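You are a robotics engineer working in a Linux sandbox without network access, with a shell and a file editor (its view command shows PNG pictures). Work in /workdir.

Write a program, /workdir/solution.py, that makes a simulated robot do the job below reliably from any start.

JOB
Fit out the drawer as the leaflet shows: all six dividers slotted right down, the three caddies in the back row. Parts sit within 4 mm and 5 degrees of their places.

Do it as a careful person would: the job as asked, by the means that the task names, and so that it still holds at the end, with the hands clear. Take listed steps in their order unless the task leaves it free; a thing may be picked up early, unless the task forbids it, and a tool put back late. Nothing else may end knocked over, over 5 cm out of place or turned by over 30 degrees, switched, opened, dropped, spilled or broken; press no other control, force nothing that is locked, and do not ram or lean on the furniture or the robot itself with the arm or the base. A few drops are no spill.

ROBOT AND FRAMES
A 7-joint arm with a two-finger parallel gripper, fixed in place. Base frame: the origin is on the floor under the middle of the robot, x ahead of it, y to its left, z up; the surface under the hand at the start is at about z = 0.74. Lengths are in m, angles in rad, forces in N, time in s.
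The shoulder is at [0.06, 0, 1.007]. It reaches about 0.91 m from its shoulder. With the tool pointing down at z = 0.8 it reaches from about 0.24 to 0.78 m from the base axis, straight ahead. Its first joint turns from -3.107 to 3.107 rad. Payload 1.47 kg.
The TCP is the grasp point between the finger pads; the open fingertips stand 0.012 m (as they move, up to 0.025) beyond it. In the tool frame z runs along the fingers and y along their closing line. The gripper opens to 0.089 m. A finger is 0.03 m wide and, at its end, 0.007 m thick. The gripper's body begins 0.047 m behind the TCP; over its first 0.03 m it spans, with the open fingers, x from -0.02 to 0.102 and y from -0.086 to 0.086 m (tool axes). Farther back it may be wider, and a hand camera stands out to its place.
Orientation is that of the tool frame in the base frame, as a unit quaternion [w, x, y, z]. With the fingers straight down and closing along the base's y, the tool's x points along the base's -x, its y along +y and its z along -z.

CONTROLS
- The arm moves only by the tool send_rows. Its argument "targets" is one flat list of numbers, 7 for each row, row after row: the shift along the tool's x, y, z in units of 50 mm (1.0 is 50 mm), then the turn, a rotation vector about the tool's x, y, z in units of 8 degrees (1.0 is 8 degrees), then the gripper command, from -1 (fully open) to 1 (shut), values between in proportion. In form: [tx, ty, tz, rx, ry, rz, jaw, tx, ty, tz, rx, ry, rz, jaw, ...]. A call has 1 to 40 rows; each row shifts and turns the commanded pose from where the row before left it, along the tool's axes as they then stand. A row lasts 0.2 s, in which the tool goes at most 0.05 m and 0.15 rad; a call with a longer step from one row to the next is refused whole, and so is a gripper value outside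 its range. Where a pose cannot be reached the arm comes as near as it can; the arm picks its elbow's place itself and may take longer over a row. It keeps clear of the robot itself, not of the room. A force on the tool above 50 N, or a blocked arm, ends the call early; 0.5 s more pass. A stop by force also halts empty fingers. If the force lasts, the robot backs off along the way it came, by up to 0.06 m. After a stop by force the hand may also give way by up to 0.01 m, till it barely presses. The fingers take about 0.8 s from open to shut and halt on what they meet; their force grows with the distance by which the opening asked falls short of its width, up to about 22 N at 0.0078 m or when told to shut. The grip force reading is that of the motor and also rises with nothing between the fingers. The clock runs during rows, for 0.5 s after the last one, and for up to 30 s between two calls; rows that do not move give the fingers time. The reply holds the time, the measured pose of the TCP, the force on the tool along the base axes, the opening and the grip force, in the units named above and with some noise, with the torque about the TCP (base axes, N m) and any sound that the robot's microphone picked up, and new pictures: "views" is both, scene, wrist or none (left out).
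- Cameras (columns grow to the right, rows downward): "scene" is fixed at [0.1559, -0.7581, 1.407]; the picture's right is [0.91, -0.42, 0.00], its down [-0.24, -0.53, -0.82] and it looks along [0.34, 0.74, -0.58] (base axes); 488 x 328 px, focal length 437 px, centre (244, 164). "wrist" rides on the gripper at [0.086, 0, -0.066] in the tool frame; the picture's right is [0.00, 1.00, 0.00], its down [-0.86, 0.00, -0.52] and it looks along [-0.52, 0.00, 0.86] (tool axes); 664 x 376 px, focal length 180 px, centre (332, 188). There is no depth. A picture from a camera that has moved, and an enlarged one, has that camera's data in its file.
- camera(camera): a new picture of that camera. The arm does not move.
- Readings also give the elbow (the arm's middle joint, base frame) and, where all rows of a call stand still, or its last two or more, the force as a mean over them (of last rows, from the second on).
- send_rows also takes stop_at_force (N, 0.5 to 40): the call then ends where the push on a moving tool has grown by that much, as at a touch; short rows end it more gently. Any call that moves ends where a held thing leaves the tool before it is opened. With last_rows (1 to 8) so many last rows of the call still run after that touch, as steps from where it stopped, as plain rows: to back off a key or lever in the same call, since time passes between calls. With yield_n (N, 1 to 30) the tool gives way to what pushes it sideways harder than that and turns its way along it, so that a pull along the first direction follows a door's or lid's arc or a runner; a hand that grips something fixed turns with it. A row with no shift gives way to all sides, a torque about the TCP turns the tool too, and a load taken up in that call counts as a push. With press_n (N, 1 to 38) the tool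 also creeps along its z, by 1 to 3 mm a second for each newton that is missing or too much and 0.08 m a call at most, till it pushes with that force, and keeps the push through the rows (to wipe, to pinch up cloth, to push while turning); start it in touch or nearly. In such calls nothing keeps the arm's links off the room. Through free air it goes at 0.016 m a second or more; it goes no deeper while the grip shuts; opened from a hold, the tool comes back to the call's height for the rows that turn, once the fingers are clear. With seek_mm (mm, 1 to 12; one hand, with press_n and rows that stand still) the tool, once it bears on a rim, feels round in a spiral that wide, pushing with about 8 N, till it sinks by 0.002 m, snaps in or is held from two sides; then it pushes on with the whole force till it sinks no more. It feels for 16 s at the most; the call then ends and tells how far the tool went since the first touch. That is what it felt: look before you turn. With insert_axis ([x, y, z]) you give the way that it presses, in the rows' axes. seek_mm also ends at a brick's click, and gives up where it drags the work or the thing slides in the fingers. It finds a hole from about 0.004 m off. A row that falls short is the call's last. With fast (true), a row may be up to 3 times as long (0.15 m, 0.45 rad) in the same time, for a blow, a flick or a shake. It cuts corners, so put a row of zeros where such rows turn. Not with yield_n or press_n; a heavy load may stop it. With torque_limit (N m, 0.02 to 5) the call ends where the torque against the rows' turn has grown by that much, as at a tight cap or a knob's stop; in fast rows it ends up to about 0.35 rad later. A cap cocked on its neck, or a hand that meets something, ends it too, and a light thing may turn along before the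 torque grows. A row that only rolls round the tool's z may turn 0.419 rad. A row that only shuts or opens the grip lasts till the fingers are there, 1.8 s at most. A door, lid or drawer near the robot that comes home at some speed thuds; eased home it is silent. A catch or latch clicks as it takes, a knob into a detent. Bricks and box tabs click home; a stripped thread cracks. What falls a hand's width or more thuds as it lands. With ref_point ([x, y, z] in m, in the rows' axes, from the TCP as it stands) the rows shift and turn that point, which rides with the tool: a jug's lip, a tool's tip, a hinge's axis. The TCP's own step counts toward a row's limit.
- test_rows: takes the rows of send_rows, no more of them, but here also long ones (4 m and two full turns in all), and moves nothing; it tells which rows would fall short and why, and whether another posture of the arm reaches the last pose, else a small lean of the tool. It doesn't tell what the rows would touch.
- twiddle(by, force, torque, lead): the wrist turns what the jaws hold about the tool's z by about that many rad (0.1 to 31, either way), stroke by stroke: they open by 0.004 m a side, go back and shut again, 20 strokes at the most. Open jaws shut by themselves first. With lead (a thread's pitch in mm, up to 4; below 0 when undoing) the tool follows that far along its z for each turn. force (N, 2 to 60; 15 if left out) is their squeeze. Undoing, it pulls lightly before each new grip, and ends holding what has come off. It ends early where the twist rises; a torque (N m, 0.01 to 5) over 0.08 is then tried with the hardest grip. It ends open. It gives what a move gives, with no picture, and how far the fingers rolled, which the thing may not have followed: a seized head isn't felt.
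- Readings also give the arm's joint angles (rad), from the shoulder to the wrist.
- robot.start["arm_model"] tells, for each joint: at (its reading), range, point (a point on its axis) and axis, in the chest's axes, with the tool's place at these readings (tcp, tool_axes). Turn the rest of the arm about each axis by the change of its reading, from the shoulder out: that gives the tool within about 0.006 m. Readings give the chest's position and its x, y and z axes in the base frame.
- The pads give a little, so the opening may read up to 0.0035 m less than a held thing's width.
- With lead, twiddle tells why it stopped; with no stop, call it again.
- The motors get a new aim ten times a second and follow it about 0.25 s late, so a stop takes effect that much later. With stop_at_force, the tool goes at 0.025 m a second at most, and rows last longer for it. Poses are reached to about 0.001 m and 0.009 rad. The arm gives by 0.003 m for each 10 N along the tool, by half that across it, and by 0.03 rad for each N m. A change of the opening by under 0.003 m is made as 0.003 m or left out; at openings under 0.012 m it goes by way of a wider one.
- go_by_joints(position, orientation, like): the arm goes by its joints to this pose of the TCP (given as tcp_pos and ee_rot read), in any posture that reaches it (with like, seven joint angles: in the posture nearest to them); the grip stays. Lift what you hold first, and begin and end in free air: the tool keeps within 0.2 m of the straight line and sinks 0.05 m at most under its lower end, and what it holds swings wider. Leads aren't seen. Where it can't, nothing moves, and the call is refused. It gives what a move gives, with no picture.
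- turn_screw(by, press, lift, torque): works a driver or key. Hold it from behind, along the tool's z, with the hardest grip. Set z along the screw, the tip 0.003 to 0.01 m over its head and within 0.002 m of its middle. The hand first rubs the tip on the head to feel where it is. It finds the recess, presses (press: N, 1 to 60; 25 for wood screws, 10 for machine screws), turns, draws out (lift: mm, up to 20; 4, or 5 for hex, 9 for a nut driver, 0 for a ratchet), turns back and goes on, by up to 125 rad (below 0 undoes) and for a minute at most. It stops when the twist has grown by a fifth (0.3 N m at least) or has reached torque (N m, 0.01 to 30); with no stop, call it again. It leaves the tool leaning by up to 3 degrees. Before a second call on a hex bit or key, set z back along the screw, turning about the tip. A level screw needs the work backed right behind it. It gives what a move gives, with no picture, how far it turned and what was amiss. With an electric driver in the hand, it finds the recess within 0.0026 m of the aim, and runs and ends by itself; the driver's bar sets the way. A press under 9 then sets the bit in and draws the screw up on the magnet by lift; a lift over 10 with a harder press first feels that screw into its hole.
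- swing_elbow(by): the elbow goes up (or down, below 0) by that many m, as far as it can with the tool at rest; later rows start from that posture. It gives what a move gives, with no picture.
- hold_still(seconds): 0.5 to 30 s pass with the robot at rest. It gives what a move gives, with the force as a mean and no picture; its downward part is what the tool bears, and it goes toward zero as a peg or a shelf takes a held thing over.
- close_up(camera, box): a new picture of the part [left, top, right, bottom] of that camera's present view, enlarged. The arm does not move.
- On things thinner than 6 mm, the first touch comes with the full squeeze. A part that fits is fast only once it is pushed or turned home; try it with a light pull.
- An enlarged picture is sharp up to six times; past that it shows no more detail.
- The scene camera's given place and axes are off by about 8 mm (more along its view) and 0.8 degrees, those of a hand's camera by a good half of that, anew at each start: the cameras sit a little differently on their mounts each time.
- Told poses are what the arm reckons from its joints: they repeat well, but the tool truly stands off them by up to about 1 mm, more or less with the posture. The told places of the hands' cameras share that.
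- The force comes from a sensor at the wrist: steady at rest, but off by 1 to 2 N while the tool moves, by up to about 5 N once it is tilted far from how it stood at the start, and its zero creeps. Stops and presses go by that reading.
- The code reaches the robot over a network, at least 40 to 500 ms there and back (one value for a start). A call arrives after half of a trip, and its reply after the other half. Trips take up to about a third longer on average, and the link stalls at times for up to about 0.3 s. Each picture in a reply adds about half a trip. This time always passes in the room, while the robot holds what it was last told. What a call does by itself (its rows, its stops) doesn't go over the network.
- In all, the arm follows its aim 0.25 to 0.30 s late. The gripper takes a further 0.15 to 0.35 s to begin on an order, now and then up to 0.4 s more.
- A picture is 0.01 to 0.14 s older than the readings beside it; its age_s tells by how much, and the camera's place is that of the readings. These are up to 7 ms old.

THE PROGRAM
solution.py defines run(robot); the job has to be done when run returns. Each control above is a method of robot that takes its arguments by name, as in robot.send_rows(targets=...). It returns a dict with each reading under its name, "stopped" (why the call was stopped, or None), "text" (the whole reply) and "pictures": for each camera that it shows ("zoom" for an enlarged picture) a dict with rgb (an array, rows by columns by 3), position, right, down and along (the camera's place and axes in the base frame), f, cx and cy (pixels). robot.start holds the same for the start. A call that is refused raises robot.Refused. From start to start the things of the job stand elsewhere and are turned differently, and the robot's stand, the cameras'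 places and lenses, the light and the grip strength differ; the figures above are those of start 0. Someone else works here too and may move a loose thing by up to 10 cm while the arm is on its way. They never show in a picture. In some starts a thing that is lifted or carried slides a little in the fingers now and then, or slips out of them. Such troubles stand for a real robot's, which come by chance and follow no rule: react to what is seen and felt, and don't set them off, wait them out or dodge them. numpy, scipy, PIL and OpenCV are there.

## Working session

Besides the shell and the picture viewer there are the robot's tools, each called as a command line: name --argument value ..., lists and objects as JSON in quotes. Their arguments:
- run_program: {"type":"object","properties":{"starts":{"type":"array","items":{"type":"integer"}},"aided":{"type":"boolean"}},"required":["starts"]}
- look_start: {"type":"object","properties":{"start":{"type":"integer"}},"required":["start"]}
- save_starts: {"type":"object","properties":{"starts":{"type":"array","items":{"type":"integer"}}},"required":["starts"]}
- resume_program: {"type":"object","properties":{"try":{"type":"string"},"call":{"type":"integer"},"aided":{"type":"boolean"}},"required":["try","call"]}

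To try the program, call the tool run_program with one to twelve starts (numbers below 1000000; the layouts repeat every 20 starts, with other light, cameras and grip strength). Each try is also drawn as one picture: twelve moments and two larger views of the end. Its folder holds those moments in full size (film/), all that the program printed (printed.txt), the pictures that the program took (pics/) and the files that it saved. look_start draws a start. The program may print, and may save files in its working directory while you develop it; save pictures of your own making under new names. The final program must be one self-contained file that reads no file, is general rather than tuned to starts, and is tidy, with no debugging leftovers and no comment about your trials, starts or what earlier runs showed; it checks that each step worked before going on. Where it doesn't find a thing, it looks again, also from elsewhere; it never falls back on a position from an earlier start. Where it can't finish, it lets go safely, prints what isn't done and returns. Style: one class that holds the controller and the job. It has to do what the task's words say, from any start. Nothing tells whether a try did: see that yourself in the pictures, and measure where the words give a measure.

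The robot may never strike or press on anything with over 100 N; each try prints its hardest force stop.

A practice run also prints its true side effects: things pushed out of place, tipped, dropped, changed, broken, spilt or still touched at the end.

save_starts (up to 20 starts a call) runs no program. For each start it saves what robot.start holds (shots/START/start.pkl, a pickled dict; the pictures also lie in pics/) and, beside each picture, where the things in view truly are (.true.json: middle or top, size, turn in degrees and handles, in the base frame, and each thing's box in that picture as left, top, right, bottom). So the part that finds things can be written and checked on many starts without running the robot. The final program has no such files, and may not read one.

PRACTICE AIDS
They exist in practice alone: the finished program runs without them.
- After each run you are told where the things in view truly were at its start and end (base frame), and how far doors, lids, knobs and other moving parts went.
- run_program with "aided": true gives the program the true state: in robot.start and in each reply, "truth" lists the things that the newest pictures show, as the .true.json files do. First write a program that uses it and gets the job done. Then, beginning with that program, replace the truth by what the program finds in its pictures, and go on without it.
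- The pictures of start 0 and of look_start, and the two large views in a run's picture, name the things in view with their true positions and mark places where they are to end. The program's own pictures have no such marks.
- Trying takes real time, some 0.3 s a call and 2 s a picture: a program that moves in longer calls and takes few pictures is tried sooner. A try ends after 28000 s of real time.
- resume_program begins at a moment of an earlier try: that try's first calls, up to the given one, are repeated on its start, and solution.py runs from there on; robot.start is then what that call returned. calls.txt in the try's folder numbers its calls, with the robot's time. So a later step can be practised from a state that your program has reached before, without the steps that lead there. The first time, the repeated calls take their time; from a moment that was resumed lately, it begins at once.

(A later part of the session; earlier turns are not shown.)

```bash
cd /workdir; ls; ls dev; wc -l dev/*.py; cat dev/build.sh; cat dev/lib.py
```

```text
dev
pics
runs
shots
solution.py
start0
trace.txt
v
build.sh
core.py
data.py
exp1.py
exp2.py
exp3.py
fit1.py
fit2.pkl
fit2.py
fit3.pkl
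fit3.py
fit4.py
fitcaddy.py
geo.py
job.py
lib.py
o1.py
port.py
port2.py
port3.py
proto.py
show.py
t1.py
t2.py
t3.py
t4.py
t5.py
t6.py
t7.py
t8.py
tap.py
   309 dev/core.py
    25 dev/data.py
   310 dev/exp1.py
   283 dev/exp2.py
   264 dev/exp3.py
    31 dev/fit1.py
    36 dev/fit2.py
    31 dev/fit3.py
    15 dev/fit4.py
    21 dev/fitcaddy.py
    65 dev/geo.py
   412 dev/job.py
   550 dev/lib.py
    10 dev/o1.py
    18 dev/port.py
    19 dev/port2.py
    20 dev/port3.py
   334 dev/proto.py
    18 dev/show.py
    14 dev/t1.py
    12 dev/t2.py
    25 dev/t3.py
    13 dev/t4.py
    12 dev/t5.py
    26 dev/t6.py
    11 dev/t7.py
    28 dev/t8.py
    45 dev/tap.py
  2957 total
#!/bin/bash
cd /workdir/dev; cat lib.py job.py tap.py "$@" > ../solution.py; cd /tmp; python -m pyflakes /workdir/solution.py 2>/dev/null; python -c "import sys; sys.path.insert(0,'/workdir'); import solution"
"""Fits out a grooved drawer with six dividers and three caddies."""
from types import SimpleNamespace as Record

import cv2
import numpy as np
from scipy.spatial.transform import Rotation

MM = 0.001
DEG = np.pi / 180
TABLE_Z = 0.74
BOARD = 0.009
FLOOR, RIM, PANEL_TOP = 0.006, 0.066, 0.078
THICK, HEIGHT, SLOT, CUT = 0.006, 0.056, 0.0068, 0.0064
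ROW, COLUMN = 0.058, 0.047
FINGERTIP = 0.0245
FULL_OPENING = 0.089
DIRECTIONS = 16
SAT = 15


# ---------------------------------------------------------------- poses

def pose(xyz=(0, 0, 0), turn=(0, 0, 0)):
    """4 x 4 pose from a position and a rotation vector."""
    T = np.eye(4)
    T[:3, :3] = Rotation.from_rotvec(turn).as_matrix()
    T[:3, 3] = xyz
    return T


def upright(xyz, yaw=0.0):
    return pose(xyz, (0, 0, yaw))


def twist(six):
    return pose(six[:3], six[3:6])


def untwist(T):
    return np.r_[T[:3, 3], Rotation.from_matrix(T[:3, :3]).as_rotvec()]


def inverse(T):
    return np.linalg.inv(T)


def apply(T, points):
    return points @ T[:3, :3].T + T[:3, 3]


def raised(T, height):
    return pose((0, 0, height)) @ T


def yaw_of(T):
    return np.arctan2(T[1, 0], T[0, 0])


def wrap(angle):
    return (angle + np.pi) % (2 * np.pi) - np.pi


def hand_down(xyz, heading, lean=0.0):
    """Tool pose, fingers down, camera side towards heading and lifted by lean."""
    return upright(xyz, heading) @ pose(turn=(0, -lean, 0)) @ pose(turn=(np.pi, 0, 0))


def heading_of(tool):
    return np.arctan2(tool[0, 1], -tool[1, 1]) + 0.0


HALF_TURN = upright((0, 0, 0), np.pi)


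# ---------------------------------------------------------------- shapes

def loop(points):
    return [(points[i - 1], points[i]) for i in range(len(points))]


def rectangle(x0, x1, y0, y1, z):
    return loop([(x0, y0, z), (x1, y0, z), (x1, y1, z), (x0, y1, z)])


def plate_edges(outline):
    """The edges of a plate in the xz plane with that outline."""
    near, far = ([(x, side * THICK / 2, z) for x, z in outline] for side in (-1, 1))
    return loop(near) + loop(far) + list(zip(near, far))


def make_shape(name, edges, boxes, **facts):
    """A shape is its edges, cut into short pieces, and the boxes that make up its body."""
    edges = np.array([(a, b) for a, b in edges if np.linalg.norm(np.subtract(b, a)) > 4 * MM])
    points, directions, spans = [], [], []
    for a, b in edges:
        length = np.linalg.norm(b - a)
        count, usable = max(2, round(length / (4 * MM))), length - 1.6 * MM
        for k in range(count):
            points.append((a + b) / 2 + (b - a) / length * usable * ((k + 0.5) / count - 0.5))
            directions.append((b - a) / length)
            spans.append(usable / count)
    return Record(name=name, edges=edges, points=np.array(points), directions=np.array(directions),
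                  spans=np.array(spans), boxes=np.array(boxes, float).reshape(-1, 3, 2), **facts)


def divider_shape(name, length, top_slots=(), foot_slots=(), cut_end=False):
    """A board along x, standing on z = 0; a cut end lies towards +x."""
    half, side, waist, gap = length / 2, THICK / 2, HEIGHT / 2, SLOT / 2
    foot_end = half - cut_end * CUT

    def slot(x, mouth, way):
        shoulder = mouth + way * 0.003
        return [(x - way * (gap + 0.0012), mouth), (x - way * gap, shoulder), (x - way * gap, waist),
                (x + way * gap, waist), (x + way * gap, shoulder), (x + way * (gap + 0.0012), mouth)]

    outline = [(-half, 0)] + [p for x in foot_slots for p in slot(x, 0, 1)] + [(foot_end, 0)]
    outline += [(foot_end, waist), (half, waist)] * cut_end + [(half, HEIGHT)]
    outline += [p for x in top_slots[::-1] for p in slot(x, HEIGHT, -1)] + [(-half, HEIGHT)]
    boxes = []
    for slots, end, heights in ((foot_slots, foot_end, (0, waist + MM)), (top_slots, half, (waist, HEIGHT))):
        stops = [-half] + [x + s * gap for x in slots for s in (-1, 1)] + [end]
        boxes += [(x0, x1, -side, side, *heights) for x0, x1 in zip(stops[::2], stops[1::2])]
    return make_shape(name, plate_edges(outline), boxes, length=length, width=THICK, height=HEIGHT, rim=HEIGHT,
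                      cut_end=cut_end, grip_depth=0.0115)


def caddy_shape():
    """An open box along y with its handle across the middle, along x."""
    x, y, rim, wall, side = 0.0274, 0.0429, 0.0453, 0.0035, THICK / 2
    top, crown, shoulder, drop = 0.078, 0.014, 0.018, 0.004
    edges = rectangle(-x, x, -y, y, rim) + rectangle(wall - x, x - wall, wall - y, y - wall, rim)
    edges += rectangle(-x, x, -y, y, 0.0005) + [((a, b, 0), (a, b, rim)) for a in (-x, x) for b in (-y, y)]
    handle = [(x - wall, rim), (shoulder, top - drop), (crown, top)]
    edges += [edge for edge in plate_edges(handle + [(-a, z) for a, z in handle[::-1]]) if max(edge[0][2], edge[1][2]) > rim]
    boxes = [(-x, x, -y, wall - y, 0, rim), (-x, x, y - wall, y, 0, rim), (-x, wall - x, -y, y, 0, rim),
             (x - wall, x, -y, y, 0, rim), (-x, x, -y, y, 0, 0.004), (-x, x, -side, side, 0, rim),
             (-shoulder, shoulder, -side, side, 0, top - drop), (-crown, crown, -side, side, 0, top)]
    return make_shape("caddy", edges, boxes, length=2 * x, width=2 * y, height=top, rim=rim, cut_end=False, grip_depth=0.005)


def drawer_shape():
    """The drawer, x from its front to its back, about the middle of its underside."""
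    x, y, wall = 0.118, 0.138, 0.012
    edges = rectangle(-x - wall, x + wall, -y - wall, y + wall, RIM)
    for s in (-1, 1):
        for grooves, half, place in (((-COLUMN, COLUMN), y, lambda t, z: (s * x, t, z)),
                                     ((-ROW, 0, ROW) if s > 0 else (-ROW, ROW), x, lambda t, z: (t, s * y, z))):
            stops = [-half] + [g + k * SLOT / 2 for g in grooves for k in (-1, 1)] + [half]
            edges += [(place(a + MM, RIM), place(b - MM, RIM)) for a, b in zip(stops[::2], stops[1::2])]
            edges += [(place(t, FLOOR + 0.015), place(t, RIM - MM)) for t in stops[1:-1]]
    edges += rectangle(-0.1438, -0.1302, -0.1498, 0.1498, PANEL_TOP - 0.3 * MM)
    boxes = [(-x - wall, -x, -y, y, 0, RIM), (x, x + wall, -y, y, 0, RIM),
             (-x - wall, x + wall, -y - wall, -y, 0, RIM), (-x - wall, x + wall, y, y + wall, 0, RIM),
             (-0.1438, -0.1302, -0.1498, 0.1498, 0, PANEL_TOP - 0.4 * MM), (-x, x, -y, y, 0, FLOOR)]
    return make_shape("drawer", edges, boxes, rim=RIM, cut_end=True)


def hand_boxes(opening):
    """Boxes in the tool frame that hold whatever of the gripper its camera can see."""
    gap = opening / 2
    boxes = [(-0.05, 0.045, -0.09, 0.09, -0.15, -0.044)]
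    for s in (-1, 1):
        boxes += [(-0.017, 0.017, *sorted((s * (gap - MM), s * (gap + 0.012))), -0.05, 0.027),
                  (-0.021, 0.021, *sorted((s * (gap - MM), s * (gap + 0.05))), -0.05, -0.005)]
    return np.array(boxes).reshape(-1, 3, 2)


def hand_points(opening):
    """Points all over the gripper's fingers and body, in the tool frame."""
    tip = FINGERTIP - 0.0125 * (opening / FULL_OPENING) ** 2
    points = [(x, y, z) for x in np.linspace(-0.02, 0.102, 16) for y in np.linspace(-0.086, 0.086, 22)
              for z in (-0.047, -0.062, -0.077) if z == -0.047 or x in (-0.02, 0.102) or abs(y) == 0.086]
    for back in np.arange(0, 0.064, 0.004):
        thickness = np.interp(back, (0, 0.03, 0.045, 0.06), (0.007, 0.01, 0.018, 0.033))
        points += [(x, side * (opening / 2 + y), tip - back) for x in np.linspace(-0.015, 0.015, 7)
                   for y in (0, thickness / 2, thickness) for side in (-1, 1)]
    return np.array(points)


DRAWER = drawer_shape()
LONG = divider_shape("long divider", 0.2428, top_slots=(-ROW, 0, ROW))
FULL = divider_shape("full-width divider", 0.2828, foot_slots=(-COLUMN, COLUMN))
MIDDLE = divider_shape("middle divider", 0.1914, foot_slots=(-0.0013,), cut_end=True)
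SHORT = divider_shape("short divider", 0.0974, cut_end=True)
CADDY = caddy_shape()

# The leaflet's steps in their order: each part and its place in the drawer's frame.
STEPS = [
    (LONG, upright((0, COLUMN, FLOOR))),
    (LONG, upright((0, -COLUMN, FLOOR))),
    (FULL, upright((ROW, 0, FLOOR), -np.pi / 2)),
    (MIDDLE, upright((0, 0.0457, FLOOR), -np.pi / 2)),
    (SHORT, upright((-ROW, 0.0927, FLOOR), -np.pi / 2)),
    (SHORT, upright((-ROW, -0.0927, FLOOR), np.pi / 2)),
    (CADDY, upright((0.0895, 2 * COLUMN, FLOOR))),
    (CADDY, upright((0.0895, 0, FLOOR))),
    (CADDY, upright((0.0895, -2 * COLUMN, FLOOR))),
]


# ---------------------------------------------------------------- edges in pictures

def project(view, points):
    """Pixels and depths of points given in the base frame."""
    local = apply(inverse(view.camera), points)
    depth = np.maximum(local[..., 2], 1e-4)
    return view.centre + view.focal * local[..., :2] / depth[..., None], depth


def hidden(points, eye, bodies):
    """Which points have one of the bodies, pairs of boxes and a pose, between them and the eye."""
    result = np.zeros(len(points), bool)
    for boxes, T in bodies:
        start = apply(inverse(T), points)[:, None]
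        ray = apply(inverse(T), eye) - start
        ray[np.abs(ray) < 1e-9] = 1e-9
        a, b = (boxes[:, :, 0] + 0.2 * MM - start) / ray, (boxes[:, :, 1] - 0.2 * MM - start) / ray
        enter, leave = np.minimum(a, b).max(2), np.maximum(a, b).min(2)
        result |= ((leave > np.maximum(enter, 0)) & (enter < 1)).any(1)
    return result


def edge_profiles(view, shape, T, bodies, reach):
    """Contrast across each visible piece of the shape's edges, up to reach on either side."""
    points = apply(T, shape.points)
    pixels, depth = project(view, points)
    along = (project(view, points + shape.directions @ T[:3, :3].T * MM)[0] - pixels) / MM
    scale = view.focal / depth
    size = np.array(view.image.shape[1::-1])
    seen = (depth > 0.02) & (pixels > 4).all(1) & (pixels < size - 5).all(1)
    seen &= np.linalg.norm(along, axis=1) > 0.25 * scale
    seen[seen] = ~hidden(points[seen], view.camera[:3, 3], bodies + [(shape.boxes, T)] + view.bodies)
    if not seen.any():
        return None
    pixels, along, scale = pixels[seen], along[seen], scale[seen]
    normals = along[:, ::-1] * (-1, 1) / np.linalg.norm(along, axis=1, keepdims=True)
    limit = np.maximum(reach * scale, 1.5)
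    steps = int(2 * limit.max()) + 4
    offsets = np.arange(-steps, steps + 1) / 2
    colours = 0
    for k in np.linspace(-0.4, 0.4, 7):
        spots = (pixels + k * shape.spans[seen, None] * along)[:, None] + offsets[:, None] * normals[:, None]
        colours += cv2.remap(view.image, spots.astype(np.float32), None, cv2.INTER_LINEAR,
                             borderMode=cv2.BORDER_REPLICATE) / 7
    contrast = np.linalg.norm(colours[:, 2:] - colours[:, :-2], axis=2)
    return Record(view=view, index=np.flatnonzero(seen), pixels=pixels, normals=normals, scale=scale, limit=limit,
                  offsets=offsets[1:-1], contrast=contrast)


def pick_edges(found):
    """Adds to the profiles where each has its edge (pixels along the normal) and how much that counts."""
    c, rows = found.contrast, np.arange(len(found.contrast))
    peaks = c[:, 1:-1] * (c[:, 1:-1] >= c[:, 2:]) * (c[:, 1:-1] > c[:, :-2])
    away = np.abs(found.offsets[1:-1]) / found.limit[:, None]
    peaks = peaks * (away <= 1)
    best = (peaks / (peaks + SAT) * (1 - 0.6 * away ** 2)).argmax(1) + 1
    before, at, after = c[rows, best - 1], c[rows, best], c[rows, best + 1]
    found.offset = found.offsets[best] + 0.25 * (before - after) / np.minimum(before - 2 * at + after, -1e-6)
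    found.weight = np.where(peaks.max(1) > 2.5, at / (at + 8), 0)
    return found


def shift_across(found, shape, T):
    """How far the pieces move across their edges in the picture when the shape stands at T."""
    pixels = project(found.view, apply(T, shape.points[found.index]))[0]
    return ((pixels - found.pixels) * found.normals).sum(1)


def jacobian(function, count):
    base = function(np.zeros(count))
    return base, np.stack([(function(step) - base) / 1e-5 for step in np.eye(count) * 1e-5], 1)


def robust_solve(residuals, weights, state, spread, tolerance):
    """The step that best zeroes the residuals, outliers discounted, with state kept near zero by spread."""
    base, slopes = jacobian(residuals, len(state))
    step = np.zeros(len(state))
    for _ in range(8):
        w = weights / (1 + ((base + slopes @ step) / tolerance) ** 2)
        normal = slopes.T @ (slopes * w[:, None]) + np.diag(1 / np.square(spread))
        step = -np.linalg.solve(normal, slopes.T @ (w * base) + state / np.square(spread))
    return step, np.sqrt(np.diag(np.linalg.inv(normal)))


def snap(views, shape, T, bodies, grids, pivot):
    """The pose with the most edge under its outline, among all steps {axis: values} about the pivot."""
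    steps = np.zeros((int(np.prod([len(g) for g in grids.values()])), 6))
    steps[:, list(grids)] = np.stack(np.meshgrid(*grids.values()), -1).reshape(len(steps), -1)
    extent = np.abs(steps).max(0)
    reach = np.linalg.norm(extent[:3]) + extent[3:].max() * np.abs(shape.points).max()
    score = np.zeros(len(steps))
    for view in views:
        found = edge_profiles(view, shape, T, bodies, reach)
        if found is None:
            continue
        slopes = jacobian(lambda v: shift_across(found, shape, T @ pivot @ twist(v) @ inverse(pivot)), 6)[1]
        strength = (found.contrast / (found.contrast + 15)).astype(np.float32)
        for profile, slope in zip(strength, slopes):
            score += np.interp(steps @ slope, found.offsets, profile)
    return T @ pivot @ twist(steps[score.argmax()]) @ inverse(pivot)


def fit(views, shape, T, bodies, spread, reaches=(1.5 * MM, MM, 0.7 * MM), pivot=np.eye(4)):
    """Refines a pose on the edges near it. Spread is how far it may be off, along and about the pivot's axes."""
    state, error, support, count, founds = np.zeros(6), np.array(spread), 0.0, 0, []

    def moved(v):
        return T @ pivot @ twist(v) @ inverse(pivot)

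    for reach in reaches:
        founds = [edge_profiles(view, shape, moved(state), bodies, reach) for view in views]
        founds = [pick_edges(found) for found in founds if found is not None]
        if not founds:
            break

        def residuals(step):
            return np.concatenate([shift_across(f, shape, moved(state + step)) - f.offset for f in founds])

        weights, scale = (np.concatenate([getattr(f, key) for f in founds]) for key in ("weight", "scale"))
        step, error = robust_solve(residuals, weights, state, spread, np.maximum(0.3 * reach * scale, 0.4))
        agrees = (weights > 0.3) & (np.abs(residuals(step)) < np.maximum(0.5 * MM * scale, 0.7))
        state, support, count = state + step, agrees.mean(), int(agrees.sum())
    return Record(shape=shape, pose=moved(state), error=error, support=support, count=count, merit=count * support ** 2,
                  seen=np.concatenate([f.index for f in founds] + [[0]]))


def span(half, step):
    return np.arange(-round(half / step), round(half / step) + 1) * step


# ---------------------------------------------------------------- finding things

def edge_map(view):
    """For each direction and pixel, how much it speaks for an edge (above 0) or against one (below 0)."""
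    gx, gy = (cv2.Sobel(view.image, cv2.CV_32F, *order, scale=1 / 8) for order in ((1, 0), (0, 1)))
    xx, xy, yy = (cv2.GaussianBlur((a * b).sum(2), (0, 0), 0.7) for a, b in ((gx, gx), (gx, gy), (gy, gy)))
    across = np.arctan2(2 * xy, xx - yy) / 2
    size = np.sqrt((gx ** 2 + gy ** 2).sum(2))
    rows, columns = np.indices(size.shape, np.float32)
    sides = [cv2.remap(size, columns + s * np.cos(across), rows + s * np.sin(across), cv2.INTER_LINEAR) for s in (-1, 1)]
    strength = (size >= np.maximum(*sides)) * np.clip((size - 1.5) / (size + 2), 0, 1)
    layers = []
    for k in range(DIRECTIONS):
        match = np.clip(2 - np.abs(np.sin(across + np.pi / 2 - k * np.pi / DIRECTIONS)) / 0.17, 0, 1)
        layer = cv2.dilate((strength * match).astype(np.float32), np.ones((3, 3)))
        layers.append(cv2.GaussianBlur(layer, (0, 0), 0.7) - cv2.blur(layer, (25, 25)) / 2 - 0.1)
    layers = np.array(layers)
    layers[:, [0, -1]] = layers[:, :, [0, -1]] = 0
    return layers


def explain(view, shape, T, bodies):
    """Takes the edges of a known thing out of the view's edge map."""
    points = apply(T, shape.points)
    reach = shape.directions @ T[:3, :3].T * shape.spans[:, None] * 0.6
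    (starts, depth), (ends, _) = project(view, points - reach), project(view, points + reach)
    seen = (depth > 0.02) & ~hidden(points, view.camera[:3, 3], bodies + [(shape.boxes, T)])
    mask = np.zeros(view.image.shape[:2], np.uint8)
    cv2.polylines(mask, list(np.stack([starts, ends], 1)[seen].round().astype(np.int32)), False, 1, 4)
    view.edges[:, mask > 0] = np.minimum(view.edges[:, mask > 0], 0)


def edge_scores(views, shape, poses, stride=3):
    """How well the edge maps bear out the shape at each of many poses."""
    points, directions = shape.points[::stride].astype(np.float32), shape.directions[::stride].astype(np.float32)
    scores = np.zeros(len(poses))
    for view in views:
        corner = np.array(view.image.shape[1::-1]) - 1
        for first in range(0, len(poses), 1000):
            M = (inverse(view.camera) @ poses[first:first + 1000]).astype(np.float32)
            local, way = M[:, :3, :3] @ points.T + M[:, :3, 3:], M[:, :3, :3] @ directions.T
            flat = local[:, :2] / np.maximum(local[:, 2:], 1e-3)
            way = way[:, :2] - flat * way[:, 2:]
            layer = np.rint(np.arctan2(way[:, 1], way[:, 0]) * (DIRECTIONS / np.pi)).astype(int) % DIRECTIONS
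            column, row = (np.clip(flat[:, k] * view.focal + view.centre[k] + 0.5, 0, corner[k]).astype(int) for k in (0, 1))
            weight = np.minimum(np.hypot(way[:, 0], way[:, 1]), 1)
            scores[first:first + 1000] += (view.edges[layer, row, column] * weight) @ shape.spans[::stride]
    return scores


def straight_edges(view):
    """The view's unexplained straight edges, as pairs of rays in the base frame."""
    detector = cv2.createLineSegmentDetector(cv2.LSD_REFINE_STD, 1.0, 0.6, 1.0)
    channels = view.image.mean(2), 128 + view.image[..., 0] - view.image[..., 2]
    found = [detector.detect(np.clip(channel, 0, 255).astype(np.uint8))[0] for channel in channels]
    ends = np.concatenate([np.zeros((0, 2, 2))] + [f.reshape(-1, 2, 2) for f in found if f is not None])
    way = ends[:, 1] - ends[:, 0]
    layer = np.rint(np.arctan2(way[:, 1], way[:, 0]) * (DIRECTIONS / np.pi)).astype(int) % DIRECTIONS
    spots = np.clip(ends[:, :1] + np.linspace(0.1, 0.9, 9)[:, None] * way[:, None] + 0.5, 0, np.array(view.image.shape[1::-1]) - 1).astype(int)
    ends = ends[(view.edges[layer[:, None], spots[..., 1], spots[..., 0]].mean(1) > 0.1) & (np.linalg.norm(way, axis=1) > 12)]
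    return np.dstack([(ends - view.centre) / view.focal, np.ones((len(ends), 2))]) @ view.camera[:3, :3].T


def level_lines(view, z):
    """Where the view's straight edges lie if they are level at that height."""
    eye, rays = view.camera[:3, 3], view.rays[(view.rays[:, :, 2] < -0.1).all(1)]
    return eye + rays * (z - eye[2]) / rays[:, :, 2:]


def frames_along(lines):
    """For each line a frame at its start, with x along it and z as far up as can be."""
    x = lines[:, 1] - lines[:, 0]
    y = np.cross((1e-6, 0, 1), x)
    frames = np.tile(np.eye(4), (len(lines), 1, 1))
    for k, axis in enumerate((x, y, np.cross(x, y))):
        frames[:, :3, k] = axis / np.linalg.norm(axis, axis=1, keepdims=True)
    frames[:, :3, 3] = lines[:, 0]
    return frames


def poses_on(lines, edges, rolls=(0,)):
    """All poses that lay one of a shape's edges on one of the lines, end to end."""
    lines, edges = (np.concatenate([pairs, pairs[:, ::-1]]) for pairs in (lines, edges))
    seen, whole = (np.linalg.norm(pairs[:, 1] - pairs[:, 0], axis=1) for pairs in (lines, edges))
    line, edge = np.nonzero((seen[:, None] < whole + 0.012) & (seen[:, None] > np.minimum(0.3 * whole, 0.04)))
    turns = np.array([pose(turn=(roll, 0, 0)) for roll in rolls])
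    return (frames_along(lines)[line, None] @ turns @ inverse(frames_along(edges))[edge, None]).reshape(-1, 4, 4)


def apart(shape, A, B):
    """How far the shape's corners move between two poses."""
    corners = shape.edges[:, 0].T
    return np.linalg.norm((A - B)[..., :3, :3] @ corners + (A - B)[..., :3, 3:], axis=-2).max(-1)


def best_poses(views, shape, poses, count):
    """The best scored of the poses, no two alike."""
    poses, best = poses[np.argsort(-edge_scores(views, shape, poses))[:3000]], []
    while len(poses) and len(best) < count:
        best.append(poses[0])
        twins = [poses[0]] + [poses[0] @ HALF_TURN] * (not shape.cut_end)
        poses = poses[np.min([apart(shape, poses, twin) for twin in twins], axis=0) > 0.005]
    return best


def rim_edges(shape):
    return shape.edges[(np.abs(shape.edges[:, :, 2] - shape.rim) < 1e-6).all(1)]


def prepare(views, known=()):
    """Gives the views their edge maps and straight edges, without those of the known things."""
    bodies = [(thing.shape.boxes, thing.pose) for thing in known]
    for view in views:
        view.edges = edge_map(view)
        for thing in known:
            explain(view, thing.shape, thing.pose, bodies)
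        view.rays = straight_edges(view)


def spot_drawer(view):
    """The likeliest pose of the drawer in one picture from a camera whose place is known only roughly."""
    prepare([view])
    fits = []
    for error in (-0.008, 0, 0.008):
        lines = level_lines(view, TABLE_Z + BOARD + RIM + error)
        poses = poses_on(lines[(np.linalg.norm(lines[..., :2], axis=2) < 1).all(1)], rim_edges(DRAWER))
        for T in best_poses([view], DRAWER, poses, 3):
            fits += [fit([view], DRAWER, T @ turn, [], (0.02,) * 5 + (0.05,), (0.004, 0.003, 0.002, MM), pose((0, 0, RIM)))
                     for turn in (np.eye(4), HALF_TURN)]
    return max(fits, key=lambda found: found.merit, default=Record(support=0, count=0))


def solve_mount(views, sightings):
    """The camera's offset from its told place and the drawer's pose that together explain all the views."""
    start = upright(sightings[0].pose[:3, 3], yaw_of(sightings[0].pose))
    corners = np.array([(x, y, RIM) for x in (-0.13, 0.13) for y in (-0.15, 0.15)])
    relative = [inverse(view.camera) @ sighting.pose for view, sighting in zip(views, sightings)]
    state, spread = np.zeros(12), np.array([0.01] * 3 + [0.02] * 3 + [0.05] * 3 + [0.002, 0.002, 0.1])

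    def drawer_for(step):
        for view in views:
            view.camera = view.told @ twist((state + step)[:6])
        return start @ twist((state + step)[6:])

    def corner_gaps(step):
        expected = apply(drawer_for(step), corners)
        return np.ravel([apply(view.camera @ seen, corners) - expected for view, seen in zip(views, relative)]) / MM

    def edge_gaps(step):
        drawer = drawer_for(step)
        return np.concatenate([shift_across(found, DRAWER, drawer) - found.offset for found in founds])

    for _ in range(3):
        state = state + robust_solve(corner_gaps, 1.0, state, spread, 1.5)[0]
    for reach in (2 * MM, 1.5 * MM, MM):
        drawer = drawer_for(0)
        founds = [pick_edges(edge_profiles(view, DRAWER, drawer, [], reach)) for view in views]
        state = state + robust_solve(edge_gaps, np.concatenate([f.weight for f in founds]), state, spread, 0.5)[0]
    return twist(state[:6]), drawer_for(0), np.mean(np.abs(edge_gaps(0)) < 0.8)


def bodies_of(things):
    return [(thing.shape.boxes, thing.pose) for thing in things]


def inside(points, bodies, margin=0.0):
    """Which points lie in one of the bodies, grown by the margin."""
    result = np.zeros(len(points), bool)
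    for boxes, T in bodies:
        local = apply(inverse(T), points)[:, None]
        result |= ((local > boxes[:, :, 0] - margin) & (local < boxes[:, :, 1] + margin)).all(2).any(1)
    return result


def refine(views, shape, T, known, spread):
    """Pulls a rough pose on to the edges, trying a cut end at either end."""
    centre, bodies = pose((0, 0, shape.height / 2)), bodies_of(known)
    T = fit(views, shape, T, bodies, spread, (3 * MM, 2 * MM), centre).pose
    fits = [fit(views, shape, T @ turn, bodies, spread, (1.5 * MM, MM), centre)
            for turn in [np.eye(4)] + [HALF_TURN] * shape.cut_end]
    best = max(fits, key=lambda found: found.merit)
    best.margin = abs(fits[0].merit - fits[-1].merit)
    return best


def overlaps(part, things):
    bodies = bodies_of(things)
    return (inside(apply(part.pose, part.shape.points), bodies, -1.5 * MM).any()
            or inside(apply(part.pose, part.shape.boxes.mean(2)), bodies).any())


def find_standing(views, spot, wanted, known, level):
    """Those of the wanted shapes that stand on that level near the spot, the surest first."""
    wanted, found = [shape.name for shape in wanted], []
    while True:
        prepare(views, known + found)
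        fits, before = [], len(found)
        for shape in (shape for shape in SHAPES if shape.name in wanted):
            poses = poses_on(np.concatenate([level_lines(view, level + shape.rim) for view in views]), rim_edges(shape))
            poses = poses[np.linalg.norm(poses[:, :2, 3] - spot[:2], axis=1) < SEARCH_RADIUS]
            fits += [refine(views, shape, T, known + found, STANDING) for T in best_poses(views, shape, poses, 5)]
        for part in sorted(fits, key=lambda part: -part.merit):
            if part.shape.name in wanted and not overlaps(part, known + found):
                margin = part.margin
                part = fit(views, part.shape, part.pose, bodies_of(known + found), STANDING, (MM,))
                part.margin = margin
                TRY.append(part)
                if part.support > 0.55 and part.count > 0.5 * len(part.shape.points):
                    wanted.remove(part.shape.name)
                    found.append(part)
        if len(found) == before or not wanted:
            return found


TRY = []
SHAPES = [LONG, FULL, MIDDLE, SHORT, CADDY]
SEARCH_RADIUS = 0.17
STANDING = (0.01, 0.01, 0.001, 0.002, 0.002, 0.05)
```

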